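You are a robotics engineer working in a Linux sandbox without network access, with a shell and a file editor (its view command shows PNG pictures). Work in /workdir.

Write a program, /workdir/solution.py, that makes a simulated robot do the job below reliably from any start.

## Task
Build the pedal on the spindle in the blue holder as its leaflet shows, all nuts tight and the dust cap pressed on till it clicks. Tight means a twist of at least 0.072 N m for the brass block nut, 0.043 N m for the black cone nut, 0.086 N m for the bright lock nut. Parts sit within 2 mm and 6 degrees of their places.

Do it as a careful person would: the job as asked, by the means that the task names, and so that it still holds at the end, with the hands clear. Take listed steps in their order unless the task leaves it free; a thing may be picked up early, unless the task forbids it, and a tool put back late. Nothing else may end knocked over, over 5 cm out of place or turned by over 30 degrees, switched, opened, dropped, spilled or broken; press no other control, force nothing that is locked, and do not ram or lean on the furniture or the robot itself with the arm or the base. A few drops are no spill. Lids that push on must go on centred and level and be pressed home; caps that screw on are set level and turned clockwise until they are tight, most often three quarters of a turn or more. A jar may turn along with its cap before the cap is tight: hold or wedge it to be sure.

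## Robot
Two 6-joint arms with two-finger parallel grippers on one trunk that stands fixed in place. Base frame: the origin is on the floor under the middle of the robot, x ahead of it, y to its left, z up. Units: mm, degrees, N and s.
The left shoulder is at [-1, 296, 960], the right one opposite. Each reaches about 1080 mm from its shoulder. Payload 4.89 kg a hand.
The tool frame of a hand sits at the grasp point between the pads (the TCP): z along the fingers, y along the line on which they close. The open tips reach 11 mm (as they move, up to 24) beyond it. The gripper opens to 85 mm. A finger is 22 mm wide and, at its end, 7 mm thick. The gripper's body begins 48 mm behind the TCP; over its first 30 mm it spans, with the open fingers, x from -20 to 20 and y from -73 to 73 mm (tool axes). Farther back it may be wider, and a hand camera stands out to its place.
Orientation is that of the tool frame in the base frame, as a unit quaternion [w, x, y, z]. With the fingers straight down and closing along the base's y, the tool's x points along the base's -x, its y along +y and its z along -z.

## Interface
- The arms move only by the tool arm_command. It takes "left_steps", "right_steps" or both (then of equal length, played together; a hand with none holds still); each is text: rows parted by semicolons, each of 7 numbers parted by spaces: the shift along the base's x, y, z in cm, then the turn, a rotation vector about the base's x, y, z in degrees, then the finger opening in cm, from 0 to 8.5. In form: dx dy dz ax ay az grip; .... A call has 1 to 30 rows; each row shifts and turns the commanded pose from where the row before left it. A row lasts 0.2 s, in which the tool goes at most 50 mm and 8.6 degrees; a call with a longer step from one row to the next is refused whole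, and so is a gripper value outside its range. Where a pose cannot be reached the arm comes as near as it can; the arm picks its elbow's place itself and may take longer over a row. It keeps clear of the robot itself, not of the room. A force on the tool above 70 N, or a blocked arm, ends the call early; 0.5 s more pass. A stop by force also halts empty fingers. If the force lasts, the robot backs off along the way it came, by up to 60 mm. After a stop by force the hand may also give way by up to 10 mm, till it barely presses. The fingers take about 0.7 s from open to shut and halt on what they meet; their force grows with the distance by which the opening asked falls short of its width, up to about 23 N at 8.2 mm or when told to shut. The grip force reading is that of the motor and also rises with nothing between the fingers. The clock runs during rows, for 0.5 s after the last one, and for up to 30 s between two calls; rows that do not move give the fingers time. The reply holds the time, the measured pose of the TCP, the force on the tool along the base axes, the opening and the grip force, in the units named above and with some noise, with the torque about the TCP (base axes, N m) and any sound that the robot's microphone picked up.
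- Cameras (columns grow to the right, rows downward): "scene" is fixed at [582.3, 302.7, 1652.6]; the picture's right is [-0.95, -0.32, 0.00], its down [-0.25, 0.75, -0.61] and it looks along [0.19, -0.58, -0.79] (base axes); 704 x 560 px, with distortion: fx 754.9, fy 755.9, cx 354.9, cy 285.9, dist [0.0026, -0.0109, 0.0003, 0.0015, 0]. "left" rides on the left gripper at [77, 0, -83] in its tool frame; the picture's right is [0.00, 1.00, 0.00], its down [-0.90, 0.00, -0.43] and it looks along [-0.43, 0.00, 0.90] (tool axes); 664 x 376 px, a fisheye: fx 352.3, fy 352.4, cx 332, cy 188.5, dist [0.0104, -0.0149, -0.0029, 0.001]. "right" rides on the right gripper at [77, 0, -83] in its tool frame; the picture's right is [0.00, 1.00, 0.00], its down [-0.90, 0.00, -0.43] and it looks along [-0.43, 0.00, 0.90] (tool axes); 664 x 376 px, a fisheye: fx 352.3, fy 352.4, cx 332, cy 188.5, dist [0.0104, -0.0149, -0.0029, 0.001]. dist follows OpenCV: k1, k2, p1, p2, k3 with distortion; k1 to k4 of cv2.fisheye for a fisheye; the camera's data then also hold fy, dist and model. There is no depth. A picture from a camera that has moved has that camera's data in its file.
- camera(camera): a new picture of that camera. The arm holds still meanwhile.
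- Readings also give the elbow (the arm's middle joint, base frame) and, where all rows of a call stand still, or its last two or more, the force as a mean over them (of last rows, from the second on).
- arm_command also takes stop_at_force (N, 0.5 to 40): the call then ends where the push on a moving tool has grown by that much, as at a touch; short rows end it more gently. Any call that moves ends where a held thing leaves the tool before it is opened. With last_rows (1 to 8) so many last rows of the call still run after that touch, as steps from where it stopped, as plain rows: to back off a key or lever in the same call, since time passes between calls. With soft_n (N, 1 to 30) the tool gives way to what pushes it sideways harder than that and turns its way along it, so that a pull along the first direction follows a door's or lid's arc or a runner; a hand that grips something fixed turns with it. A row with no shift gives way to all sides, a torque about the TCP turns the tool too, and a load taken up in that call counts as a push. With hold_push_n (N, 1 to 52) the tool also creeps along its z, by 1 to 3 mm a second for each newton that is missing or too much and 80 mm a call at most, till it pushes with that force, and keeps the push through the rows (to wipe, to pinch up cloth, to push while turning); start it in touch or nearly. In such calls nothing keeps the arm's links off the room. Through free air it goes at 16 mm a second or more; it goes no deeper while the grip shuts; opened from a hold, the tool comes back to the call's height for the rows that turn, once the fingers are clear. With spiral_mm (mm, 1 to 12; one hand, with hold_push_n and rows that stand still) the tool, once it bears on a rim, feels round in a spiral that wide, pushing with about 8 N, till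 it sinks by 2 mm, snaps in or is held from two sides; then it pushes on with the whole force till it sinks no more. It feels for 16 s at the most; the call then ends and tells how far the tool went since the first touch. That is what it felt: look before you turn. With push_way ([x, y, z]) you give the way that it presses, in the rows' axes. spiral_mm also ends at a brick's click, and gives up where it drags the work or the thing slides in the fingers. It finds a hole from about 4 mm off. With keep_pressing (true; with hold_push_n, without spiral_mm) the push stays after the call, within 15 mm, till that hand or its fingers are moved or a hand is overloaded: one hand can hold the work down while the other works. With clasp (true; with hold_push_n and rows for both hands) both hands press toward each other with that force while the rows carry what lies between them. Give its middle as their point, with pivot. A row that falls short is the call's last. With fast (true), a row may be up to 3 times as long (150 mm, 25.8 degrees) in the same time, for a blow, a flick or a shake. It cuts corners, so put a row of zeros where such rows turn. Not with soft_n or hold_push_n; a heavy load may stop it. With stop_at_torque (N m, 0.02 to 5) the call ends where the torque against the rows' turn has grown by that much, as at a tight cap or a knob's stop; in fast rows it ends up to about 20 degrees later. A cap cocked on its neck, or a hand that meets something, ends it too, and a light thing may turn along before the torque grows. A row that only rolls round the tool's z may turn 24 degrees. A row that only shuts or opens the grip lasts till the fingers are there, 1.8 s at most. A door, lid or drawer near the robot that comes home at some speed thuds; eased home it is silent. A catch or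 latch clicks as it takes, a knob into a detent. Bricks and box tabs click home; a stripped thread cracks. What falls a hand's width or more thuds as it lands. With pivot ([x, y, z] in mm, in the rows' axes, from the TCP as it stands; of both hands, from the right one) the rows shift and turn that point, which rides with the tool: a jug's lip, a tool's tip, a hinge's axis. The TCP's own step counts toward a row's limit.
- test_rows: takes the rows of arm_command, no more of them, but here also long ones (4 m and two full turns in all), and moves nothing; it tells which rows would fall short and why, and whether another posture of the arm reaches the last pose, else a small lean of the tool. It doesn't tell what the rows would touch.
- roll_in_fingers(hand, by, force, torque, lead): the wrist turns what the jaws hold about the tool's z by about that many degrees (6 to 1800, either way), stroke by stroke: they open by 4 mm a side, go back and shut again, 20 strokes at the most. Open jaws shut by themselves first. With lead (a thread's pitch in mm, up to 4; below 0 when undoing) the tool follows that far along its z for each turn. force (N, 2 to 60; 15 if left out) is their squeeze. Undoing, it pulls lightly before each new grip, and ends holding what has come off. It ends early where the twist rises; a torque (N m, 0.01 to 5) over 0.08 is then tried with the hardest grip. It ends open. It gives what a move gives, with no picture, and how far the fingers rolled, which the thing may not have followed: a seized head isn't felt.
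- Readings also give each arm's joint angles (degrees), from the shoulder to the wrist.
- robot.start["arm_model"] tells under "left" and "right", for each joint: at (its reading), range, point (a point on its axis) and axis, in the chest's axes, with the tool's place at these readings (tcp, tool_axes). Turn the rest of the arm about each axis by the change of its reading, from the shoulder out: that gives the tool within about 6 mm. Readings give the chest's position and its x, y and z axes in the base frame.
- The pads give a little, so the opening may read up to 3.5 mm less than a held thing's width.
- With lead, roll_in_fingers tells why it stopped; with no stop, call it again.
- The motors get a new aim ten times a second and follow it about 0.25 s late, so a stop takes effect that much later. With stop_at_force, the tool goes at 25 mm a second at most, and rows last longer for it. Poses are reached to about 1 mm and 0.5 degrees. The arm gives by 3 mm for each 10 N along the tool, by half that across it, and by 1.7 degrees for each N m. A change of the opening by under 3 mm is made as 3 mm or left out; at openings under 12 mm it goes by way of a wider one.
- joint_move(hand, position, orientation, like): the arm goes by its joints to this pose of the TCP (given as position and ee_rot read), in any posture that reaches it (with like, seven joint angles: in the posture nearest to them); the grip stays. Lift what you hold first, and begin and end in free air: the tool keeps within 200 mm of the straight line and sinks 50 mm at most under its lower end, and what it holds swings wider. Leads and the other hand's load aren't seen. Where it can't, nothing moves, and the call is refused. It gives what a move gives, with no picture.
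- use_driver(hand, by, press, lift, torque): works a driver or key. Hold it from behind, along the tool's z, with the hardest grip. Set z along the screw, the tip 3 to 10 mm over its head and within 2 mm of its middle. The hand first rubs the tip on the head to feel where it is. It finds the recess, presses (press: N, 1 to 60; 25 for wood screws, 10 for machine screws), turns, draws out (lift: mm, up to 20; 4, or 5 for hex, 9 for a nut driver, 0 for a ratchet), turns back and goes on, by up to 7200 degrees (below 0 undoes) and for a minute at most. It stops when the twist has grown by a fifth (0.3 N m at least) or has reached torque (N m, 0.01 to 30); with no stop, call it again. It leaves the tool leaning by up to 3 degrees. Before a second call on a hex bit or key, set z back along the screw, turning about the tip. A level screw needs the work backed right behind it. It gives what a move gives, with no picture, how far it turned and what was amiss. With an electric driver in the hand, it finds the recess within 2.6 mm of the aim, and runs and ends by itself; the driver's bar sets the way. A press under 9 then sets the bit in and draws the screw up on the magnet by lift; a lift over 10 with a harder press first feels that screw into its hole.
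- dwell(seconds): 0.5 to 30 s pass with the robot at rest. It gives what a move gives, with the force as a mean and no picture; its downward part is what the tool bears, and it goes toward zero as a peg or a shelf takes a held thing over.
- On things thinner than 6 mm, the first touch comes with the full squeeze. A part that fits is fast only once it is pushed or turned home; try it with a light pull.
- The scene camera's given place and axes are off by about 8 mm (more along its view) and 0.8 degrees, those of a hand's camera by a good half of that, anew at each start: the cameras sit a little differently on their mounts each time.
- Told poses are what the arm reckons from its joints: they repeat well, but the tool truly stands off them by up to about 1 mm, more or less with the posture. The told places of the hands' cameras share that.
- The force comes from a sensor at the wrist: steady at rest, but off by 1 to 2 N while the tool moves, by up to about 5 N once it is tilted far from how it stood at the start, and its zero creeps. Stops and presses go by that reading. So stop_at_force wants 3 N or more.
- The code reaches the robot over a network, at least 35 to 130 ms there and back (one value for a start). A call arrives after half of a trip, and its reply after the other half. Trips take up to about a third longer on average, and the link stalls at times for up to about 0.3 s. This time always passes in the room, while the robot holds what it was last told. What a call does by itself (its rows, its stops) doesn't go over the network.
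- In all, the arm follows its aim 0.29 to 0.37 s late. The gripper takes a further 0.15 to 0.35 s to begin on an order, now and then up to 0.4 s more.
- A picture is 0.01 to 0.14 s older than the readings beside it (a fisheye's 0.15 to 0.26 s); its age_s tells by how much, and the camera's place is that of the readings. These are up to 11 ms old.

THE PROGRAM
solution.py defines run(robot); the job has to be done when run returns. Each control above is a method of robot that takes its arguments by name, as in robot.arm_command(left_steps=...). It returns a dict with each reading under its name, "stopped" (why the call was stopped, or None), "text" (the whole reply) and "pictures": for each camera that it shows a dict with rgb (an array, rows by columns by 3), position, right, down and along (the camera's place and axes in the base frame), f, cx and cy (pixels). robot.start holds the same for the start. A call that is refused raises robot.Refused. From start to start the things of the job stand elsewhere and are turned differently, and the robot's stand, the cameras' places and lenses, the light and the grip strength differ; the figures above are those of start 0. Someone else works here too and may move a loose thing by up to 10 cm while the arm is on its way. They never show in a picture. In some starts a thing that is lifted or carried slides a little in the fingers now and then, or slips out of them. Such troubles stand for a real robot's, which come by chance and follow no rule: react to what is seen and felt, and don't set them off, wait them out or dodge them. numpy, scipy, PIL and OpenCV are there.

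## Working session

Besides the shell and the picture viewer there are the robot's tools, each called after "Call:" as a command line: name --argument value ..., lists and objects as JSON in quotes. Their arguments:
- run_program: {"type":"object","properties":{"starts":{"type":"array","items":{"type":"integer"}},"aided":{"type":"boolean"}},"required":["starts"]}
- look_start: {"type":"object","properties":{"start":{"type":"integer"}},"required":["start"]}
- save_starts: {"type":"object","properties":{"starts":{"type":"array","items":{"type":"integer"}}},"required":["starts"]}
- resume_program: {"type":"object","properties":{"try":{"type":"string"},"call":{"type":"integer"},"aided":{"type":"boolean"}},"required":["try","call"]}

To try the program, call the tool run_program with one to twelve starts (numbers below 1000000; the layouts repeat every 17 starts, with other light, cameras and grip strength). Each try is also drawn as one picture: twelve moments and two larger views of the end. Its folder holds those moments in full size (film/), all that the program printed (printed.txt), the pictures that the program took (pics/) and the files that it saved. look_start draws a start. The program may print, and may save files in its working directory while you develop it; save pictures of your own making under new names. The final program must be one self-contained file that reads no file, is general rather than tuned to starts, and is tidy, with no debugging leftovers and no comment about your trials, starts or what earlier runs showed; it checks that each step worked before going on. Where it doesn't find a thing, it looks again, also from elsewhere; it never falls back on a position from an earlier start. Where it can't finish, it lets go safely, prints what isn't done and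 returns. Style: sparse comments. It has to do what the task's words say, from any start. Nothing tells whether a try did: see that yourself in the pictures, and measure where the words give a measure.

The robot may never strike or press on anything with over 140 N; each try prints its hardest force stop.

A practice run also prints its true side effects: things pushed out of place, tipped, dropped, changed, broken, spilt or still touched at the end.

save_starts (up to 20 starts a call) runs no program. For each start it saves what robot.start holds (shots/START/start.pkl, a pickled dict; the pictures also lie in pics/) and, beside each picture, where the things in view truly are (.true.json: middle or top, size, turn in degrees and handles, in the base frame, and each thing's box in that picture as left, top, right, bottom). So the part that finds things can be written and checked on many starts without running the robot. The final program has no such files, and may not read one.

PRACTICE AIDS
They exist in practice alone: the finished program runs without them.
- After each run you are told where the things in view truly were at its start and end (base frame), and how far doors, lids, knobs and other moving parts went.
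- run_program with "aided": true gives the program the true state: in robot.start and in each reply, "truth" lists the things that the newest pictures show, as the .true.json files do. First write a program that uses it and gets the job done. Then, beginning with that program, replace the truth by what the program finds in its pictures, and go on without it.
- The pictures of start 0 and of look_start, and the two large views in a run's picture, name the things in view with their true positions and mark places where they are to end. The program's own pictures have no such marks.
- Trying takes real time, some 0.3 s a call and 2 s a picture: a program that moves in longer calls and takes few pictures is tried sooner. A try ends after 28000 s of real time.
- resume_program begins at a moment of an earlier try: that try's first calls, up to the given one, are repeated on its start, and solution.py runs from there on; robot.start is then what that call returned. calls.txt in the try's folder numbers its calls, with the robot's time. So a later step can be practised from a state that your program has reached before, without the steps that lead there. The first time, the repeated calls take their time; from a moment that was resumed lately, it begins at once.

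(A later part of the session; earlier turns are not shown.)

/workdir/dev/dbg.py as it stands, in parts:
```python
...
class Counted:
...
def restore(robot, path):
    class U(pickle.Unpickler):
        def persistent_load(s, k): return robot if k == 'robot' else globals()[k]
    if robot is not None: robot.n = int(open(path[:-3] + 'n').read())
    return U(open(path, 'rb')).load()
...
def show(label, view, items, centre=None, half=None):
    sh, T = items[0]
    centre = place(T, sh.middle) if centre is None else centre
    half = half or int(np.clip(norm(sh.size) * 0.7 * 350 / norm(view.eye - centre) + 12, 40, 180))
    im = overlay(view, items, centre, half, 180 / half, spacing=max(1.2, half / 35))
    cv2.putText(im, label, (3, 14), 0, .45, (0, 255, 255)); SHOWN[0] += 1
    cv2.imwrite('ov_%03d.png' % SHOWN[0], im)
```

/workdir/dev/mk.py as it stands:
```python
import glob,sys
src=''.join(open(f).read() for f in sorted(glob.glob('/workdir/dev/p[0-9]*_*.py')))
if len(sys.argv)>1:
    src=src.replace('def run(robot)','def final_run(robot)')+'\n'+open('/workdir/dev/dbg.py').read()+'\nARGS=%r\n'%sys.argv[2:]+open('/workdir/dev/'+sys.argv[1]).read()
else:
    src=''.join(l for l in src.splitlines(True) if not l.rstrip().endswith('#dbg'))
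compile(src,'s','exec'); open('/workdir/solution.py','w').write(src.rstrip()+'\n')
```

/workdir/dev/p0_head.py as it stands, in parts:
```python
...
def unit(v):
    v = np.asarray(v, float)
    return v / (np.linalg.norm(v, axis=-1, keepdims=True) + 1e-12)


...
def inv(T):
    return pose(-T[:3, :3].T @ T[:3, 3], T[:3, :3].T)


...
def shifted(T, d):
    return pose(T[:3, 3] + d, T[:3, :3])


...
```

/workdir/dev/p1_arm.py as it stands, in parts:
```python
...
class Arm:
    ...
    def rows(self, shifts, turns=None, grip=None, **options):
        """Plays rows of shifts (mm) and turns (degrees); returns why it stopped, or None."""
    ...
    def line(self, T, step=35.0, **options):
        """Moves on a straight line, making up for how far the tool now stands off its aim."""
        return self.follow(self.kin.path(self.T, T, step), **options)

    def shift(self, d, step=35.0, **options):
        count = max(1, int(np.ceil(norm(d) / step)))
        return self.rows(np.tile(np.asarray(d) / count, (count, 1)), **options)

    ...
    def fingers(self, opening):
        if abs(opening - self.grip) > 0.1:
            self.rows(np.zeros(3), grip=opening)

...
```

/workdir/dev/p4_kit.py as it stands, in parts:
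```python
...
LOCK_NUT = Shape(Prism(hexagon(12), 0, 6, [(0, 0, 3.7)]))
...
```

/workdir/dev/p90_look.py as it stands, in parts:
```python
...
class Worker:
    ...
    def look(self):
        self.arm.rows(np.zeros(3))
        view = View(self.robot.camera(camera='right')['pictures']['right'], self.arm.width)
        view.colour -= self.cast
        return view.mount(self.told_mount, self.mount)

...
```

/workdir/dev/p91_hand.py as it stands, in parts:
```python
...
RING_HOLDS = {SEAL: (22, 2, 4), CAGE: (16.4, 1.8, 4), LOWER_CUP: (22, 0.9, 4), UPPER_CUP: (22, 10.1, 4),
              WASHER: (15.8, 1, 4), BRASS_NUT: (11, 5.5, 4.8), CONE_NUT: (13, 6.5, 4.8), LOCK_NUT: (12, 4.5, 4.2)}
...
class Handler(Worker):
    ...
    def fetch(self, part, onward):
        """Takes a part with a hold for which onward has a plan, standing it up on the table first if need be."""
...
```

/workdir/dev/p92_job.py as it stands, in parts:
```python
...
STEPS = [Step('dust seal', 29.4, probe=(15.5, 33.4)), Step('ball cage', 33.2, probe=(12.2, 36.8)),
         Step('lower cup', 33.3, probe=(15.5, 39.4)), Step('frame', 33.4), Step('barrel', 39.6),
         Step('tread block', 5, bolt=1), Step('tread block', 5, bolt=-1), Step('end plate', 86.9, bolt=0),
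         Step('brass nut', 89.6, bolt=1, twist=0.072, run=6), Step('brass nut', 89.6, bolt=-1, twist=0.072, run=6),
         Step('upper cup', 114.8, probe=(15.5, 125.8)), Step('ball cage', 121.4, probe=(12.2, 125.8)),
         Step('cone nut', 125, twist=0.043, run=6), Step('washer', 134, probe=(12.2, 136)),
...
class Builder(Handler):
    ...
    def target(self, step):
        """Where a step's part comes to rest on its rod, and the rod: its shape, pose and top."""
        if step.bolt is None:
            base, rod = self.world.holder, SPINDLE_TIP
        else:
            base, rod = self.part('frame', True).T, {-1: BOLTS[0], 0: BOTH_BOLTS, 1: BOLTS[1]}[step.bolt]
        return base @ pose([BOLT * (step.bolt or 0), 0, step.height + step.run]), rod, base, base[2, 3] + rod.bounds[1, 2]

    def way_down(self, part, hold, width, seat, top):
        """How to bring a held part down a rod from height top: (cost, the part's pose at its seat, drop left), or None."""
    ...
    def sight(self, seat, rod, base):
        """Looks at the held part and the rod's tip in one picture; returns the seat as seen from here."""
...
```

```bash
cd /workdir && cat dev/p2_cam.py dev/p3_shapes.py
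```

```text
# ---------------------------------------------------------------- the hand camera

def pad_tip(opening):
    """How far the fingertips reach beyond the tool point at an opening."""
    return np.sqrt(57.1 ** 2 - (opening / 2 - 6.3) ** 2) - 33.25


class View:
    """One picture of the fisheye hand camera."""

    def __init__(self, picture, opening):
        u, _, vt = np.linalg.svd(np.array([picture['right'], picture['down'], picture['along']], float).T)
        self.told = pose(picture['position'], u @ vt)
        self.T = self.told
        self.rgb, self.opening = np.asarray(picture['rgb']), opening
        self.f = np.float32([picture['f'], picture.get('fy', picture['f'])])
        self.middle = np.float32([picture['cx'], picture['cy']])
        self.k = np.float32(picture['dist'])
        self.tool = None
        self.free = np.ones(self.rgb.shape[:2], np.float32)
        soft = cv2.GaussianBlur(self.rgb.astype(np.float32), (0, 0), 0.6)
        level = 32 * (cv2.GaussianBlur(soft, (0, 0), 4) + 25)
        self.gx, self.gy = cv2.Scharr(soft, -1, 1, 0) / level, cv2.Scharr(soft, -1, 0, 1) / level
        red, green, blue = np.log(soft + 8).transpose(2, 0, 1)
        self.colour = np.dstack([(red + green + blue) / 3, red - blue, green - (red + blue) / 2])

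    @property
    def eye(self):
        return self.T[:3, 3]

    def bend(self, t):
        t2, k = t * t, self.k
        return 1 + t2 * (k[0] + t2 * (k[1] + t2 * (k[2] + t2 * k[3])))

    def local_px(self, q):
        r = np.sqrt(q[..., 0] ** 2 + q[..., 1] ** 2) + 1e-9
        t = np.minimum(np.arctan2(r, q[..., 2]), 1.4)
        return q[..., :2] * (t * self.bend(t) / r)[..., None] * self.f + self.middle

    def px(self, P):
        P = np.asarray(P)
        T = self.T.astype(np.float32) if P.dtype == np.float32 else self.T
        return self.local_px((P - T[:3, 3]) @ T[:3, :3])

    def local_ray(self, uv):
        a = (np.asarray(uv, float) - self.middle) / self.f
        t = d = norm(a) + 1e-12
        for _ in range(5):
            t = d / self.bend(t)
        return np.concatenate([a * (np.sin(t) / d)[..., None], np.cos(t)[..., None]], -1)

    def ray(self, uv):
        return self.local_ray(uv) @ self.T[:3, :3].T

    def at_height(self, uv, z):
        d = self.ray(uv)
        return self.eye + d * ((z - self.eye[2]) / d[..., 2])[..., None]

    def mount(self, told_mount, true_mount):
        """Places the camera by its calibrated mount and masks the fingers."""
        self.tool = self.told @ inv(told_mount)
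        self.T = self.tool @ true_mount
        self.free = np.zeros(self.rgb.shape[:2], np.float32)
        self.free[2:-2, 2:-2] = 1
        half, tip = self.opening / 2, pad_tip(self.opening)
        for side in (-1, 1):
            for x, ys, zs in ((11.5, (half - 0.3, half + 7.5), (tip - 38, tip + 0.5)),
                              (9, (half + 6, half + 13), (tip - 45, tip - 4)),
                              (21, (half - 1, half + 34), (tip - 70, tip - 39))):
                corners = grid(np.linspace(-x, x, 3), side * np.array(ys), np.linspace(*zs, 4)).reshape(-1, 3)
                outline = cv2.convexHull(np.round(self.px(place(self.tool, corners))).astype(np.int32))
                cv2.fillConvexPoly(self.free, outline, 0)
        self.free = cv2.erode(self.free, np.ones((3, 3), np.uint8))
        return self


def seen(views, P):
    """Brightness, warmth and greenness at places P in each view; NaN where a view doesn't show them."""
    found = []
    for view in views:
        uv = view.px(P)
        found.append(np.where(sample(view.free, uv)[..., None] > 0.9, sample(view.colour, uv), np.float32('nan')))
    return np.array(found)


def mosaic(views, P):
    """The median of what the views show at places P."""
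    stack = np.sort(seen(views, P), 0)
    count = np.isfinite(stack).sum(0, keepdims=True)
    return np.take_along_axis(stack, np.maximum(count - 1, 0) // 2, 0)[0]


def matched_rays(views):
    """Rays to features that pairs of nearby views share: first views, second views and both rays."""
    sift, matcher = cv2.SIFT_create(900, contrastThreshold=0.025), cv2.BFMatcher()
    features = []
    for v in views:
        mask = cv2.erode(v.free, np.ones((21, 21), np.uint8)).astype(np.uint8)
        points, descriptors = sift.detectAndCompute(cv2.cvtColor(v.rgb, cv2.COLOR_RGB2GRAY), mask)
        features.append((v.local_ray(np.reshape([p.pt for p in points], (-1, 2)) - 0.25), descriptors))
    found = []
    for i, j in itertools.combinations(range(len(views)), 2):
        if min(len(features[i][0]), len(features[j][0])) > 10 and 40 < norm(views[i].eye - views[j].eye) < 260:
            good = [a for a, b in matcher.knnMatch(features[i][1], features[j][1], 2) if a.distance < 0.7 * b.distance]
            for m in sorted(good, key=lambda m: m.distance)[:60]:
                found.append((i, j, features[i][0][m.queryIdx], features[j][0][m.trainIdx]))
    return [np.array(column) for column in zip(*found)]


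def epipolar_errors(cameras, matches):
    i, j, a, b = matches
    a, b = np.einsum('nij,nj->ni', cameras[i, :3, :3], a), np.einsum('nij,nj->ni', cameras[j, :3, :3], b)
    baseline = unit(cameras[j, :3, 3] - cameras[i, :3, 3])
    across = np.hypot(norm(np.cross(a, baseline)), norm(np.cross(b, baseline)))
    return 350 * np.sum(np.cross(a, b) * baseline, -1) / across


def calibrate(views, told):
    """The camera's true place on the hand, from features seen in several views."""
    matches, tools = matched_rays(views), np.array([v.tool for v in views])
    if len(matches) < 4 or len(matches[0]) < 100:
        raise Failed('the pictures have too few features to calibrate the camera')
    mount = lambda x: pose(told[:3, 3] + x[:3], turn(x[3:]) @ told[:3, :3])
    x = np.zeros(6)
    for limit, scale in ((20, 2), (3, 0.4)):
        keep = abs(epipolar_errors(tools @ mount(x), matches)) < limit
        good = [column[keep] for column in matches]
        x = least_squares(lambda x: np.r_[epipolar_errors(tools @ mount(x), good), x[:3] / 5, x[3:] / 0.5], x,
                          loss='cauchy', f_scale=scale).x
    return mount(x)


# ---------------------------------------------------------------- shapes

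def polygon_distance(q, corners):
    """Signed distance of points (..., 2) from a polygon, negative inside."""
    x, y = q[..., 0], q[..., 1]
    nearest, inside = np.full(x.shape, 1e12), np.zeros(x.shape, bool)
    for (ax, ay), (bx, by) in zip(corners, np.roll(corners, -1, 0)):
        ex, ey, dx, dy = bx - ax, by - ay, x - ax, y - ay
        t = np.clip((dx * ex + dy * ey) / (ex * ex + ey * ey), 0, 1)
        nearest = np.minimum(nearest, (dx - t * ex) ** 2 + (dy - t * ey) ** 2)
        if ey:
            inside ^= ((ay > y) != (by > y)) & (dx < dy * ex / ey)
    return np.where(inside, -1, 1) * np.sqrt(nearest)


def extruded(flat, height):
    return np.minimum(np.maximum(flat, height), 0) + np.hypot(np.maximum(flat, 0), np.maximum(height, 0))


def segment(a, b, spacing):
    """Points along a straight edge, each with its direction."""
    a, b = np.asarray(a, float), np.asarray(b, float)
    count = max(1, int(round(norm(b - a) / spacing)))
    s = (np.arange(count)[:, None] + 0.5) / count
    return np.hstack([a + s * (b - a), np.tile(unit(b - a), (count, 1))])


def circle(radius, z, spacing, at=(0, 0)):
    count = max(12, int(2 * np.pi * radius / spacing))
    t = np.arange(count) * 2 * np.pi / count
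    return np.column_stack([at[0] + radius * np.cos(t), at[1] + radius * np.sin(t), z + 0 * t, -np.sin(t), np.cos(t), 0 * t])


class Lathe:
    """A solid turned about an upright axis, from its closed (radius, height) profile."""

    def __init__(self, profile, at=(0, 0)):
        self.profile, self.at = np.array(profile, float), np.array(at, float)
        self.section = self.profile - (self.profile[:, :1] == 0) * [20, 0]
        radius, heights = self.profile[:, 0].max(), self.profile[:, 1]
        self.bounds = np.array([[*(self.at - radius), heights.min()], [*(self.at + radius), heights.max()]])

    def distance(self, P):
        return polygon_distance(np.stack([norm(P[..., :2] - self.at), P[..., 2]], -1), self.section)

    def edges(self, eye, spacing):
        out = [circle(r, z, spacing, self.at) for r, z in self.profile if r > 0]
        offset = eye[:2] - self.at
        for (r0, z0), (r1, z1) in zip(self.profile, np.roll(self.profile, -1, 0)):
            if r0 > 0 and z1 - z0 > 1.2:
                grazing = (r0 + (r1 - r0) * (eye[2] - z0) / (z1 - z0)) / (norm(offset) + 1e-6)
                if abs(grazing) < 0.9:
                    for t in np.radians(bearing(offset)) + np.array([-1, 1]) * np.arccos(grazing):
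                        way = np.array([np.cos(t), np.sin(t)])
                        out.append(segment([*(self.at + r0 * way), z0], [*(self.at + r1 * way), z1], spacing))
        return np.vstack(out)


class Prism:
    """An upright solid from its outline, with round holes (x, y, radius)."""

    def __init__(self, outline, z0, z1, holes=()):
        self.outline, self.z0, self.z1, self.holes = np.array(outline, float), z0, z1, holes
        self.bounds = np.array([[*self.outline.min(0), z0], [*self.outline.max(0), z1]])
        self.known = {}

    def distance(self, P):
        flat = polygon_distance(P, self.outline)
        for x, y, radius in self.holes:
            flat = np.maximum(flat, radius - np.hypot(P[..., 0] - x, P[..., 1] - y))
        return extruded(flat, np.maximum(self.z0 - P[..., 2], P[..., 2] - self.z1))

    def edges(self, eye, spacing):
        if spacing not in self.known:
            after, before = np.roll(self.outline, -1, 0), np.roll(self.outline, 1, 0)
            out = []
            for z in (self.z0, self.z1):
                out += [segment([*a, z], [*b, z], spacing) for a, b in zip(self.outline, after)]
                out += [circle(radius, z, spacing, (x, y)) for x, y, radius in self.holes]
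            sharp = angle_between(after - self.outline, self.outline - before) > 40
            out += [segment([*a, self.z0], [*a, self.z1], spacing) for a in self.outline[sharp]]
            self.known[spacing] = np.vstack(out)
        return self.known[spacing]


class Loft:
    """A convex solid through level outlines (corners, height) with equally many corners."""

    def __init__(self, *levels):
        self.rings = np.array([np.column_stack([corners, np.full(len(corners), z)]) for corners, z in levels])
        corners = self.rings.reshape(-1, 3)
        self.planes = np.unique(ConvexHull(corners).equations.round(4), axis=0)
        self.bounds = np.array([corners.min(0), corners.max(0)])
        self.known = {}

    def distance(self, P):
        return (P @ self.planes[:, :3].T + self.planes[:, 3]).max(-1)

    def edges(self, eye, spacing):
        if spacing not in self.known:
            ends = [(self.rings, np.roll(self.rings, -1, 1)), (self.rings[:-1], self.rings[1:])]
            self.known[spacing] = np.vstack([segment(a, b, spacing) for first, second in ends
                                             for a, b in zip(first.reshape(-1, 3), second.reshape(-1, 3))])
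        return self.known[spacing]


class Shape:
    def __init__(self, *solids):
        self.solids = solids
        self.bounds = np.array([np.min([s.bounds[0] for s in solids], 0), np.max([s.bounds[1] for s in solids], 0)])
        self.size = self.bounds[1] - self.bounds[0]
        self.middle = self.bounds.mean(0)

    def __add__(self, other):
        return Shape(*self.solids, *other.solids)

    def distance(self, P, limit=30.0):
        """Signed distance of points from the shape, cut off at limit."""
        out = np.full(P.shape[:-1], limit)
        for solid in self.solids:
            near = ((P > solid.bounds[0] - limit) & (P < solid.bounds[1] + limit)).all(-1)
            if near.any():
                out[near] = np.minimum(out[near], solid.distance(P[near]))
        return out

    def hides(self, P, eye):
        steps = np.r_[0.4, 0.9, 1.5, 2.2, 3, 4, 5.2, 6.5, np.arange(8, min(norm(self.size) + 10, 150), 2.5)]
        return (self.distance(P[:, None] + steps[:, None] * unit(eye - P)[:, None], 0.0) < -0.12).any(1)

    def edges(self, eye, spacing):
        """The edge points seen from eye, and their directions."""
        found = np.vstack([s.edges(eye, spacing) for s in self.solids])
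        found = found[~self.hides(found[:, :3], eye)]
        return found[:, :3], found[:, 3:]

    def skin(self):
        """Points on the surface, a few millimetres apart."""
        found = []
        for solid in self.solids:
            size = solid.bounds[1] - solid.bounds[0]
            step = np.clip(np.sort(size)[1] / 20, 2, 4)
            P = grid(*[np.linspace(a, b, int(np.ceil((b - a) / step)) + 1) for a, b in solid.bounds.T]).reshape(-1, 3)
            P = P[abs(solid.distance(P)) < step / 2]
            slope = np.stack([solid.distance(P + 0.05 * a) - solid.distance(P - 0.05 * a) for a in np.eye(3)], -1)
            found.append(P - unit(slope) * solid.distance(P)[:, None])
        return np.vstack(found)


def rod(radius, z0, z1, at=(0, 0)):
    return Lathe([(0, z0), (radius, z0), (radius, z1), (0, z1)], at)


def tube(inner, outer, z0, z1, at=(0, 0)):
    return Lathe([(inner, z0), (outer, z0), (outer, z1), (inner, z1)], at)


def box(x, y, z0, z1, at=(0, 0)):
    return Prism(np.array([(-1, -1), (1, -1), (1, 1), (-1, 1)]) * [x / 2, y / 2] + at, z0, z1)


def chamfered(x, y, cut):
    quarter = np.array([(x / 2, y / 2 - cut), (x / 2 - cut, y / 2)])
    return np.vstack([quarter, quarter[::-1] * [-1, 1], -quarter, quarter[::-1] * [1, -1]])


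def arc(radius, first, last, count, at=(0, 0)):
    t = np.radians(np.linspace(first, last, count))
    return at + radius * np.column_stack([np.cos(t), np.sin(t)])


def hexagon(flats):
    return arc(flats / np.sqrt(3), 0, 300, 6)


# ---------------------------------------------------------------- fitting shapes to pictures

def edge_profiles(view, uv, normal, offsets):
    """How much of an edge lies across each point's normal, at each offset."""
    places = uv[:, None] + offsets[:, None] * normal[:, None]
    gx, gy = sample(view.gx, places), sample(view.gy, places)
    nx, ny = normal[:, 0, None, None], normal[:, 1, None, None]
    across, along = norm(gx * nx + gy * ny), norm(gx * ny - gy * nx)
    strength = np.maximum(across - 0.8 * along - 0.012, 0)
    peak = across / (ndimage.maximum_filter1d(across, 5, axis=1) + 1e-6)
    return strength / (strength + 0.04) * peak ** 6


def projected(view, P, D):
    """Pixel places of edge points, their normals, and how a shift of a point moves it along its normal."""
    uv = view.px(P)
    slope = np.stack([view.px(P + 0.1 * axis) - uv for axis in np.eye(3)], -1) * 10
    along = np.einsum('nij,nj->ni', slope, D)
    normal = unit(along)[:, ::-1] * [1, -1]
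    return uv, normal, np.einsum('ni,nij->nj', normal, slope)


def evidence(shape, T, views, reach, spacing, others=(), masked=True):
    """Edge profiles of a placed shape in all views, with their response to its shift (mm) and turn (degrees)."""
    offsets = np.arange(-reach, reach + 0.25, 0.5)
    profiles, responses = [np.zeros((0, len(offsets)))], [np.zeros((0, 6))]
    for view in views:
        P, D = shape.edges(place(inv(T), view.eye), spacing)
        P, D = place(T, P), D @ T[:3, :3].T
        uv, normal, shift = projected(view, P, D)
        keep = sample(view.free if masked else np.ones_like(view.free), uv) > 0.9
        for other, at in others:
            keep[keep] = ~other.hides(place(inv(at), P[keep]), place(inv(at), view.eye))
        if keep.any():
            profiles.append(edge_profiles(view, uv[keep], normal[keep], offsets))
            responses.append(np.hstack([shift, np.cross(P - place(T, shape.middle), shift) * np.pi / 180])[keep])
    return np.vstack(profiles), np.vstack(responses)


def climb(profiles, J, starts, widths, prior=1.0):
    """Mean-shift ascent from each start, over ever finer blurs; returns the ends and their scores."""
    x, rows, middle = np.array(starts, float), np.arange(len(profiles)), (profiles.shape[1] - 1) / 2

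    def at(table):
        index = np.clip(middle + 2 * x @ J.T, 0, 2 * middle - 1e-6)
        low = index.astype(int)
        return table[rows, low] + (index - low) * (table[rows, low + 1] - table[rows, low])

    for width in widths:
        density = ndimage.gaussian_filter1d(profiles, 2 * width, axis=1, mode='constant') * width
        slope = ndimage.gaussian_filter1d(profiles, 2 * width, axis=1, mode='constant', order=1) * 2 * width ** 3
        for _ in range(6):
            H = np.einsum('kn,ni,nj->kij', at(density), J, J, optimize=True) + prior * width ** 2 * np.eye(J.shape[1])
            x += 1.4 * np.linalg.solve(H, (at(slope) @ J - prior * width ** 2 * x)[..., None])[..., 0]
    return x, at(ndimage.maximum_filter1d(profiles, 3, axis=1)).mean(1)


def freedom(shifts=(), turns=()):
    """The ways a fit may move, as columns: shift vectors (mm) and turn vectors (degrees) of a likely size."""
    return np.array([[*s, 0, 0, 0] for s in shifts] + [[0, 0, 0, *t] for t in turns], float).T


def upright_freedom(xy, z=0.0, yaw=0.0, lean=0.0):
    return freedom([xy * X, xy * Y] + [z * Z] * bool(z), [yaw * Z] * bool(yaw) + [lean * X, lean * Y] * bool(lean))


def fit(shape, T, views, ways, spacing=2.0, rounds=2, tries=24, **options):
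    """The pose near T whose edges match the pictures best, and a score from 0 to 1."""
    rng, score = np.random.default_rng(0), 0.0
    for number in range(rounds + 1):
        last = number == rounds
        scale = 0.5 ** number
        distance = min(norm(v.eye - T[:3, 3]) for v in views)
        spread = max(norm(ways[:3].T).max(), norm(ways[3:].T).max() * norm(shape.size) / 115) * scale * 350 / distance
        profiles, J = evidence(shape, T, views, 4 if last else int(np.clip(2.5 * spread + 3, 5, 30)), spacing, **options)
        if len(profiles) < 12:
            return T, 0.0
        starts = rng.normal(size=(1 if last else tries, ways.shape[1])) * scale
        starts[0] = 0
        widths = [0.9, 0.6] if last else [w for w in (4, 2.5) if w < spread / 1.5] + [1.5, 0.9]
        ends, scores = climb(profiles, J @ ways, starts, widths)
        best = np.argmax(scores - 0.002 * np.sum(ends ** 2, 1))
        move, score = ways @ ends[best], scores[best]
        T = pose(place(T, shape.middle) + move[:3], turn(move[3:]) @ T[:3, :3]) @ pose(-shape.middle)
    return T, score
```

```bash
cd /workdir
cd dev && cat > x4.py <<'E'
def run(robot):
    robot=Counted(robot,limit=200)
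    w=restore(robot,'/workdir/runs/023_start0/ck_washer.pkl'); arm=w.arm; world=w.world
    RING_HOLDS[LOCK_NUT]=(12,3,5.5)
    step=STEPS[14]; step.height=137.4; step.run=6
    part=w.part('lock nut')
    seat,rod,base,top=w.target(step)
    w.part('washer',True).T[2,3]=world.table+135.4
    onward=lambda hold,width: w.way_down(part,hold,width,seat,top+2)
    w.fetch(part,onward)
    _,seat,drop=onward(w.hold,w.grasp.width)
    seat=w.sight(seat,rod,base)
    at=lambda z,d: shifted(seat,Z*(world.table+z-seat[2,3])+d)@inv(w.hold)
    H=lambda: ((arm.T@w.hold)[:3,3]-[*seat[:2,3],world.table]).round(1)
    side=arm.T[:3,1]; ahead=unit(np.cross(side,Z))
    arm.line(at(155,0))
    for k,(d,mode) in enumerate([(2*side,'tap'),(0*side,'tap'),(-2*side,'tap'),(1.5*side,'spiral'),(1.5*ahead,'spiral'),(-1.5*ahead-side,'spiral'),(0*side,'tap')]):
        arm.line(at(150,d),step=5); arm.line(at(148.5,d))
        s=arm.line(at(141,d),step=1.2,stop_at_force=3.5); a=H()
        arm.rows(np.zeros((5,3)),hold_push_n=2.5,push_way=[0,0,-1]); arm.aim=arm.T
        print(k,mode,d.round(1),bool(s),a,H(),arm.force)
        if mode=='spiral':
            t=robot.last['clock']
            arm.rows(np.zeros((3,3)),hold_push_n=4,push_way=[0,0,-1],spiral_mm=3); arm.aim=arm.T
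            print('   spiral',H(),arm.force,robot.last['clock']-t,arm.text[-300:])
        v=w.look(); show('%d'%k,v,[(part.shape,arm.T@w.hold)])
        if k<6:
            arm.shift(7*Z,step=2); print('   up',arm.force,arm.width)
E
python mk.py x4.py
```

```text
(no output)
```

Call:
resume_program --try "023_start0" --call 1041

```text
start 0: the program ran to its end; ended at 1746 s after 66 calls; force stops 0; side effects: pd lock is still touched; picture: runs/024_start0/film.png
truly, at the start (base frame, mm): dust seal middle [774.0, -515.0, 759.0], turned -77.0 degrees; ball cage middle [760.0, -451.0, 759.0], turned -77.0 degrees; ball cage middle [867.0, -360.0, 759.0], turned -77.0 degrees; pedal cup middle [836.0, -500.0, 762.0], turned -77.0 degrees; pedal cup middle [821.0, -437.0, 758.0], turned -77.0 degrees; pedal cage frame middle [932.0, -219.0, 790.0], turned -145.0 degrees; chrome barrel middle [769.0, -149.0, 792.0], turned -94.0 degrees; tread block middle [992.0, -8.0, 781.0], turned -93.0 degrees; tread block middle [989.0, -118.0, 762.0], turned -5.0 degrees; outer end plate middle [846.0, -57.0, 759.0], turned -94.0 degrees; spindle washer middle [896.0, -486.0, 758.0], turned -77.0 degrees; brass block nut middle [724.0, -18.0, 761.0], turned -94.0 degrees; brass block nut middle [719.0, -78.0, 761.0], turned -94.0 degrees; black cone nut middle [881.0, -423.0, 761.0], turned -77.0 degrees; bright lock nut middle [957.0, -462.0, 760.0], turned -77.0 degrees; black dust cap middle [717.0, -261.0, 752.0], turned -77.0 degrees
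truly, at the end (base frame, mm): ball cage middle [826.0, -264.0, 863.0], turned 180.0 degrees; pedal cup middle [826.0, -265.0, 860.0], turned -78.0 degrees; pedal cage frame middle [826.0, -265.0, 824.0], turned 91.0 degrees; chrome barrel middle [825.0, -264.0, 820.0], turned -87.0 degrees; tread block middle [825.0, -239.0, 820.0], turned 91.0 degrees; tread block middle [827.0, -290.0, 820.0], turned -89.0 degrees; outer end plate middle [826.0, -265.0, 862.0], turned 91.0 degrees; spindle washer middle [825.0, -265.0, 876.0], turned -57.0 degrees; brass block nut middle [826.0, -291.0, 868.0], turned -105.0 degrees; brass block nut middle [825.0, -239.0, 868.0], turned -98.0 degrees; black cone nut middle [825.0, -265.0, 871.0], turned -88.0 degrees; bright lock nut middle [825.0, -265.0, 886.0], turned -90.0 degrees; black dust cap middle [717.0, -261.0, 752.0], turned -77.0 degrees; block board middle [819.0, -90.0, 754.0], turned -94.0 degrees; bearing board middle [852.0, -430.0, 750.0], turned -77.0 degrees; pedal leaflet middle [1119.0, -265.0, 873.0], turned -90.0 degrees
.1 12 [-0.44  0.71 -0.4 ] [ 0.16 -0.35 -0.41]
  inhand [0.14 0.81 0.01] [0. 0.] 0.42 [-0.39  0.44  2.73] [6.8 0.1] 0.49
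  rod [0.65 0.55] 0.65
0 tap [-2. -0.  0.] True [ -2.1   0.8 145.8] [ -2.    0.7 145.8] [-0.93 -0.57  2.79]
   up [-0.4 -0.4 -1. ] 12.1
1 tap [-0. -0.  0.] True [ -0.7  -0.2 143. ] [ -0.7  -0.3 142.9] [-4.72 -1.62  2.39]
   up [-0.4 -0.2 -1.1] 12.1
2 tap [ 2.  0. -0.] True [  2.2   0.1 146.1] [  2.3  -0.  146.1] [-0.85 -0.52  2.54]
   up [-0.3 -0.3 -1.3] 12.1
3 spiral [-1.5 -0.   0. ] True [ -0.7  -0.2 143.3] [ -0.6  -0.2 143.2] [ 1.88 -0.04  2.18]
  !! 1082 ['the right tool went since the first touch: [0.6, 0.1, -0.8]']
   spiral [ -0.9  -0.5 142.6] [0.51 0.28 2.63] 16.90000000000009  0.0, 50.0, 92.5, 124.4, -70.6]
right_elbow: [393.0, -340.8, 1212.1]
right joints allow a turn about the tool's z of: [240.0, -100.0]
the right tool went since the first touch: [0.6, 0.1, -0.8]
chest position: [-0.0, -0.2, 960.0]
chest axes: [[1.0, 0.0, -0.0001], [0.0, 1.0, 0.0], [0.0001, 0.0, 1.0]]
   up [ 11.6  -4.3 -11. ] 12.1
4 spiral [-0.   1.5  0. ] True [ -0.8   1.5 148.6] [ -0.8   1.5 148.6] [-3.13  0.66  2.21]
  !! 1090 ['the right tool went since the first touch: [-0.2, -0.1, -0.1]', 'stopped in row 3 (right hand): it sank and bears again, or is held from two sides; the commanded pose is now the measured one']
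   spiral [ -0.8   1.5 148.5] [-0.82  0.67  3.34] 3.099999999999909 0.0, -100.0]
the right tool went since the first touch: [-0.2, -0.1, -0.1]
chest position: [-0.1, -0.2, 960.0]
chest axes: [[1.0, 0.0, 0.0], [0.0, 1.0, 0.0], [0.0, 0.0, 1.0]]
stopped in row 3 (right hand): it sank and bears again, or is held from two sides; the commanded pose is now the measured one
   up [-0.5 -0.4 -1.3] 12.1
5 spiral [ 1.  -1.5 -0. ] True [  1.6  -1.5 151. ] [  1.8  -1.4 151. ] [-0.68 -0.76  2.54]
  !! 1098 ['the right tool went since the first touch: [-2.3, 2.1, -2.7]', 'stopped in row 3 (right hand): it sank and bears again, or is held from two sides; the commanded pose is now the measured one']
   spiral [ -1.    0.6 148.3] [-1.06 -0.7   2.99] 7.5 50.0, -100.0]
the right tool went since the first touch: [-2.3, 2.1, -2.7]
chest position: [-0.1, -0.2, 960.0]
chest axes: [[1.0, 0.0, 0.0], [0.0, 1.0, 0.0], [0.0, 0.0, 1.0]]
stopped in row 3 (right hand): it sank and bears again, or is held from two sides; the commanded pose is now the measured one
   up [-0.6 -0.5 -1. ] 12.1
6 tap [-0. -0.  0.] True [ -0.9   0.1 148.4] [ -0.8   0.1 148.4] [-5.02  0.32  2.37]
```

```bash
cd /workdir && awk '$1>=1255' runs/023_start0/log.txt | cut -c1-330 | head -24; cat dev/p6_loose.py
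```

```text
1256 1963.6 arm_command {'right_steps': '10 rows -0.0820 -0.1073 0.0000 0.6127 0.5380 -5.9669 6.000'} -> p [719.0, 20.2, 816.8] w 60.4 F [-0.1, -0.3, -0.8] M [-0.04, 0.01, -0.07] | None | {}
1257 1964.7 arm_command {'right_steps': '2 rows 0.0000 0.0000 0.0000 0.0000 0.0000 0.0000 6.0000; '} -> p [719.0, 20.3, 816.5] w 60.4 F [-0.03, -0.23, -0.68] M [-0.04, 0.01, -0.07] | None | {}
1258 1969.9 arm_command {'right_steps': '22 rows 0.0000 0.0000 0.4780 0.0000 0.0000 0.0000 6.0000; ', 'stop_at_force': 15} -> p [718.8, 20.1, 922.3] w 60.4 F [-0.1, -0.2, -0.9] M [-0.06, 0.01, -0.08] | None | {}
1259 1971.7 arm_command {'right_steps': '5 rows 0.0000 0.0000 -2.1031 -0.0000 0.0000 0.0000 6.0000'} -> p [718.9, 20.0, 817.1] w 60.4 F [0.4, -0.3, 0.0] M [0.0, 0.06, -0.06] | None | {}
1260 1972.8 arm_command {'right_steps': '2 rows 0.0000 0.0000 0.0000 0.0000 0.0000 0.0000 6.0000; '} -> p [718.9, 20.0, 817.4] w 60.4 F [0.37, -0.43, -0.01] M [0.02, 0.06, -0.05] | None | {}
1261 1977.7 arm_command {'right_steps': '21 rows 0.0000 0.0000 0.4965 -0.0000 0.0000 0.0000 6.0000;', 'stop_at_force': 15} -> p [718.6, 20.0, 922.1] w 60.4 F [0.0, -0.3, -0.8] M [-0.04, 0.02, -0.08] | None | {}
1262 1979.6 arm_command {'right_steps': '5 rows 0.0000 0.0000 -2.0851 -0.0000 0.0000 0.0000 6.0000'} -> p [719.1, 20.1, 817.9] w 60.4 F [0.1, 0.0, -0.3] M [-0.06, 0.01, -0.07] | None | {}
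1263 1980.7 arm_command {'right_steps': '2 rows 0.0000 0.0000 0.0000 0.0000 0.0000 0.0000 6.0000; '} -> p [719.0, 20.1, 817.9] w 60.4 F [0.09, -0.36, -0.36] M [-0.03, 0.02, -0.07] | None | {}
1264 1985.6 arm_command {'right_steps': '21 rows -0.0000 -0.0000 0.4941 0.0000 0.0000 0.0000 6.0000', 'stop_at_force': 15} -> p [718.8, 19.8, 920.3] w 60.4 F [0.3, -0.4, -0.8] M [0.0, 0.04, -0.1] | None | {}
1265 1987.5 arm_command {'right_steps': '5 rows 0.0000 0.0000 -2.0751 -0.0000 0.0000 -0.0000 6.000'} -> p [718.6, 19.9, 816.3] w 60.4 F [0.4, -0.4, -0.4] M [-0.01, 0.08, -0.07] | None | {}
1266 1988.4 arm_command {'right_steps': '1 rows 0.0000 0.0000 0.0000 0.0000 0.0000 0.0000 6.0000'} -> p [718.6, 20.0, 816.6] w 60.4 F [0.4, -0.19, -0.3] M [-0.01, 0.09, -0.07] | None | {}
1268 1991.4 arm_command {'right_steps': '10 rows 0.0820 0.1073 0.0000 0.7723 0.2616 5.9669 6.0000; '} -> p [727.0, 31.3, 816.5] w 60.4 F [0.4, 0.5, -1.0] M [-0.13, 0.04, -0.11] | None | {}
1269 1992.3 arm_command {'right_steps': '1 rows 0.0000 0.0000 0.0000 0.0000 0.0000 0.0000 6.0000'} -> p [727.3, 30.9, 816.7] w 60.4 F [0.04, 0.02, -0.57] M [-0.09, 0.0, -0.1] | None | {}
1271 1995.3 arm_command {'right_steps': '10 rows -0.0519 0.1247 0.0000 0.1596 0.7996 5.9669 6.0000;'} -> p [721.8, 42.5, 816.7] w 60.4 F [0.1, 0.6, -0.7] M [-0.1, 0.0, -0.12] | None | {}
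1272 1996.4 arm_command {'right_steps': '2 rows 0.0000 0.0000 0.0000 0.0000 0.0000 0.0000 6.0000; '} -> p [721.8, 42.6, 816.8] w 60.4 F [-0.04, 0.62, -0.55] M [-0.09, -0.01, -0.12] | None | {}
1273 2001.4 arm_command {'right_steps': '21 rows 0.0000 -0.0000 0.4993 -0.0000 0.0000 0.0000 6.0000', 'stop_at_force': 15} -> p [721.3, 43.1, 921.7] w 60.4 F [0.1, 0.5, -0.4] M [-0.08, 0.01, -0.09] | None | {}
1274 2003.2 arm_command {'right_steps': '5 rows 0.0000 0.0000 -2.0971 0.0000 -0.0000 0.0000 6.0000'} -> p [721.6, 43.5, 817.0] w 60.4 F [0.0, 0.6, -0.2] M [-0.13, 0.0, -0.1] | None | {}
1275 2004.2 arm_command {'right_steps': '1 rows 0.0000 0.0000 0.0000 0.0000 0.0000 0.0000 6.0000'} -> p [721.5, 43.3, 816.9] w 60.4 F [0.09, 0.59, -0.31] M [-0.12, 0.0, -0.11] | None | {}
1277 2007.1 arm_command {'right_steps': '10 rows 0.0519 -0.1247 0.0000 -0.1596 0.7996 -5.9669 6.000'} -> p [726.4, 31.6, 816.5] w 60.4 F [0.1, 0.4, -0.8] M [-0.09, 0.02, -0.11] | None | {}
1278 2008.0 arm_command {'right_steps': '1 rows 0.0000 0.0000 0.0000 0.0000 0.0000 0.0000 6.0000'} -> p [726.6, 31.5, 816.7] w 60.4 F [0.1, 0.32, -0.84] M [-0.08, 0.01, -0.1] | None | {}
1280 2013.1 arm_command {'right_steps': '20 rows -0.0929 0.0710 0.0000 -0.2181 1.5526 5.8653 6.0000'} -> p [708.7, 45.3, 816.8] w 60.4 F [0.8, 0.5, -0.1] M [-0.07, 0.11, -0.03] | None | {}
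1281 2014.2 arm_command {'right_steps': '2 rows 0.0000 0.0000 0.0000 0.0000 0.0000 0.0000 6.0000; '} -> p [708.8, 45.4, 816.9] w 60.4 F [0.76, 0.39, -0.16] M [-0.06, 0.08, -0.05] | None | {}
1282 2019.2 arm_command {'right_steps': '21 rows -0.0000 0.0000 0.4988 -0.0000 -0.0000 0.0000 6.000', 'stop_at_force': 15} -> p [708.6, 44.9, 921.6] w 60.4 F [0.8, 1.1, -0.5] M [-0.16, 0.1, -0.03] | None | {}
1283 2021.0 arm_command {'right_steps': '5 rows 0.0000 0.0000 -2.0951 0.0000 -0.0000 0.0000 6.0000'} -> p [708.8, 45.2, 816.7] w 60.4 F [0.3, 0.6, 0.0] M [-0.09, 0.04, -0.04] | None | {}
# ---------------------------------------------------------------- finding loose parts

def grey_cue(view):
    brightness, warmth, _ = view.colour.transpose(2, 0, 1)
    return np.clip((0.26 - warmth) / 0.08, 0, 1) * (warmth > -0.1) * np.clip((5.3 - brightness) / 0.4, 0, 1)


def thin_cue(view):
    soft = cv2.GaussianBlur(view.rgb, (0, 0), 0.8)
    d = np.log(soft + 8.0) - np.log(cv2.medianBlur(soft, 27) + 8.0)
    return cv2.GaussianBlur(np.clip((abs(d.mean(-1)) + 2 * abs(d[..., 0] - d[..., 2]) - 0.08) / 0.15, 0, 1), (0, 0), 1.5)


class Volume:
    """For each small cell of a box on the table, how much more the views show a cue there than around it."""
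    STEP = 3.0

    def __init__(self, views, cue, surround, low, high):
        self.low = np.asarray(low, float)
        self.P = grid(*[np.arange(a, b, self.STEP) for a, b in zip(low, high)]).astype(np.float32)
        total = sum(sample(np.dstack([cue(v) * v.free, v.free]).astype(np.float32), v.px(self.P)) for v in views)
        share = total[..., 0] / (total[..., 1] + 0.5)
        inner = np.maximum(share - 0.8 * ndimage.gaussian_filter(share, surround / self.STEP), 0)[1:-1, 1:-1, 1:-1]
        self.value = np.pad(inner, 1)

    def index(self, P):
        index = np.rint((P - self.low) / self.STEP).astype(np.int32)
        return tuple(np.clip(index[..., k], 0, n - 1) for k, n in enumerate(self.value.shape))

    def erase(self, points, cells=1):
        mask = np.zeros(self.value.shape, bool)
        mask[self.index(points)] = True
        self.value[ndimage.binary_dilation(mask, iterations=cells)] = 0

    def seeds(self, count):
        soft = ndimage.gaussian_filter(self.value, 0.8)
        ridge = sum(soft == ndimage.maximum_filter1d(soft, 5, axis) for axis in range(3)) >= 2
        return self.P[ridge][np.argsort(-soft[ridge])[:count]]

    def match(self, poses, inside, outside=None):
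        """How well the cue fills the inside points and not the outside ones, for things that rest on the bench."""
        at = lambda points: points @ poses[..., :3, :3].swapaxes(-1, -2) + poses[..., None, :3, 3]
        score = np.sqrt(self.value[self.index(at(inside))]).mean(-1)
        if outside is None:
            return score
        lowest = at(inside)[..., 2].min(-1) - self.low[2]
        return score - 0.7 * self.value[self.index(at(outside))].mean(-1) - 0.02 * np.maximum(abs(lowest - 9) - 8, 0)

    def rods(self, length, count):
        """Poses whose z runs along the best straight stretches."""
        k = np.arange(600) + 0.5
        ways = np.column_stack([np.sqrt(1 - (k / 600) ** 2)[:, None] * np.column_stack([np.cos(2.4 * k), np.sin(2.4 * k)]), k / 600])
        seeds, steps = self.seeds(3000), np.linspace(-0.5, 0.5, 9)[:, None, None] * length
        scores = np.array([np.sqrt(self.value[self.index(seeds + steps * way)]).mean(0) for way in ways])
        best = [pose(seeds[i], swing(Z, ways[scores[:, i].argmax()])) for i in np.argsort(-scores.max(0))[:count * 8]]
        return np.array(distinct(best, 0 * Z, 11, count))

    def settle(self, poses, inside, outside, count):
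        """Improves poses by a random local search; returns the best distinct ones."""
        rng, middle = np.random.default_rng(0), inside.mean(0)
        for size in (5, 4, 3, 2, 1.5, 1):
            moves = np.tile(np.eye(4), (120, 1, 1))
            moves[1:, :3, :3] = turn(rng.normal(size=(119, 3)) * size * 0.8)
            moves[1:, :3, 3] = rng.normal(size=(119, 3)) * size * [0.5, 0.5, 1.6] + middle - moves[1:, :3, :3] @ middle
            tries = poses[:, None] @ moves
            scores = self.match(tries, inside, outside)
            poses = tries[np.arange(len(poses)), scores.argmax(1)]
        return distinct(poses[np.argsort(-scores.max(1))], middle, 24, count)


def distinct(poses, middle, gap, count):
    found, places = [], np.zeros((0, 3))
    for T in poses:
        if len(found) < count and (norm(places - place(T, middle)) > gap).all():
            found.append(T)
            places = np.vstack([places, place(T, middle)])
    return found


def rings(radius, heights, count=6):
    return np.array([[*xy, z] for z in heights for xy in arc(radius, 0, 360 - 360 / count, count)])


def end_for_end(shape):
    return pose(2 * shape.middle * Z, turn(180 * X))


def block_guesses(volume, count):
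    inside, outside = rings(7, np.linspace(4, 78, 7), 4), np.vstack([rings(20, (15, 41, 67)), rings(5, (-8, 90), 4)])
    return [[T @ pose(R=rz(roll)) for roll in (0, 30, 60, 90, 120, 150)]
            for T in volume.settle(volume.rods(70, 100) @ pose(-41 * Z), inside, outside, count)]


def cap_guesses(volume, count):
    inside, outside = rings(7, (-7, 0, 7), 4), np.vstack([rings(21, (0, 8)), rings(7, (22, 30), 3)])
    starts = np.array([pose(p) for p in volume.seeds(2000)])
    found = distinct(starts[np.argsort(-volume.match(starts, inside, outside))][:300], 0 * Z, 20, count)
    leans = [np.eye(3), turn(180 * X)] + [rz(yaw) @ turn(90 * X) for yaw in range(0, 360, 30)]
    return [[T @ pose(R=R) @ pose(-CAP.middle) for R in leans] for T in found]


def frame_guesses(volume, count):
    bolts = grid([-BOLT, BOLT], [0], np.linspace(8, 96, 12)).reshape(2, -1, 3)
    inside = np.vstack([*bolts, grid([-32, -16, 16, 32], [-6, 6], [2]).reshape(-1, 3)])
    outside = grid([-BOLT, BOLT], [0], [-14, 112]).reshape(-1, 3)
    rolls = np.array([pose(R=rz(roll)) @ flip @ pose([BOLT, 0, -z]) for roll in range(0, 360, 5)
                      for flip in (np.eye(4), pose(R=turn(180 * X))) for z in (38, 52, 66)])
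    tries = volume.rods(75, 150)[:, None] @ rolls
    scores = np.minimum(*[volume.match(tries, bolt) for bolt in bolts]) + volume.match(tries, inside, outside)
    order = np.argsort(-scores.max(1))[:50]
    found = volume.settle(tries[order, scores.argmax(1)[order]], inside, outside, count)
    return [[T @ way @ pose(z * Z) for way in (np.eye(4), end_for_end(FRAME)) for z in (-6, 0, 6)] for T in found]


def resting(shape, R):
    """The pose with rotation R in which a part stands on level ground, its middle over the origin."""
    return pose([*-(R @ shape.middle)[:2], -(shape.skin @ R.T)[:, 2].min()], R)


def resting_turns(shape):
    """The ways in which a dropped part may come to lie."""
    flat = [rz(yaw) for yaw in (range(0, 180, 10) if shape is PLATE else (0, 20, 40) if shape in NUTS else (0,))]
    if shape in (LOWER_CUP, UPPER_CUP):
        lean = 72 if shape is UPPER_CUP else 108
        return flat + [turn(180 * X)] + [rz(yaw) @ turn(lean * X) for yaw in range(0, 360, 30)]
    if shape is BARREL or shape in NUTS:
        return flat + [rz(yaw) @ turn(90 * X) for yaw in range(0, 180, 10 if shape is BARREL else 30)]
    return flat


def dropped_guesses(shape, views, world, count):
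    """Poses of a small part at the spots where the bench shows something that isn't known to be there."""
    step = 2.0
    P = level_grid(world.site, np.arange(-440, 260, step), np.arange(-360, 400, step))
    P[..., 2] = world.support(P) + min(shape.size[2] * 0.7, 8)
    total = sum(sample(np.dstack([thin_cue(v) * v.free, v.free]).astype(np.float32), v.px(P.astype(np.float32))) for v in views)
    cue = (total[..., 0] / (total[..., 1] + 0.5)).astype(np.float32)
    known = world.points()
    known = known[(known[:, 2] > world.support(known) + 1) & (known[:, 2] < world.support(known) + 45)]
    cue[cKDTree(known[:, :2]).query(P[..., :2], distance_upper_bound=5)[0] < 5] = 0
    if len(world.leaflets):
        behind = place(inv(world.site), world.leaflets)
        cue[np.isfinite(cKDTree(behind[:, :2]).query(place(inv(world.site), P)[..., :2], distance_upper_bound=12)[0])] = 0
    rests = [pose(R=world.site[:3, :3]) @ resting(shape, R) for R in resting_turns(shape)]
    matches = []
    for rest in rests:
        inside = np.zeros((61, 61), np.uint8)
        outline = (place(rest, shape.skin) @ world.site[:3, :3])[:, 1::-1] / step + 30
        cv2.fillConvexPoly(inside, cv2.convexHull(np.round(outline).astype(np.int32)), 1)
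        around = ndimage.binary_dilation(inside, iterations=6) & ~ndimage.binary_dilation(inside, iterations=2)
        matches.append(cv2.filter2D(cue, -1, (inside / inside.sum() - around / around.sum()).astype(np.float32)))
    matches = np.array(matches)
    best = matches.max(0)
    peaks = np.argwhere((best == ndimage.maximum_filter(best, 11)) & (best > 0.1))
    guesses = []
    for i, j in sorted(peaks, key=lambda peak: -best[tuple(peak)])[:count]:
        likely = np.argsort(-matches[:, i, j])[:3 if shape in (PLATE, BARREL) else None]
        guesses.append([shifted(rests[k], [*P[i, j, :2], world.support(P[i, j])]) for k in likely])
    return guesses


def any_freedom(shape, T, shift, angle):
    spin = [T[:3, 2] * angle * 2] * (shape not in ROUND)
    return freedom(shift * np.eye(3), [T[:3, 0] * angle, T[:3, 1] * angle] + spin)


def fineness(shape):
    return 2.2 if shape in TALL else 1.1


def best_fit(shape, guesses, views, shift, angle, others=()):
    views = nearest_views(views, place(guesses[0], shape.middle), 6)
    if not views:
        return guesses[0], 0.0
    fits = [fit(shape, T, views, any_freedom(shape, T, shift, angle), spacing=1.6 * fineness(shape), rounds=1, tries=12, others=others) for T in guesses]
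    T = max(fits, key=lambda found: found[1])[0]
    return fit(shape, T, views, any_freedom(shape, T, shift / 2, angle / 2), spacing=1.15 * fineness(shape), rounds=1, others=others)
```

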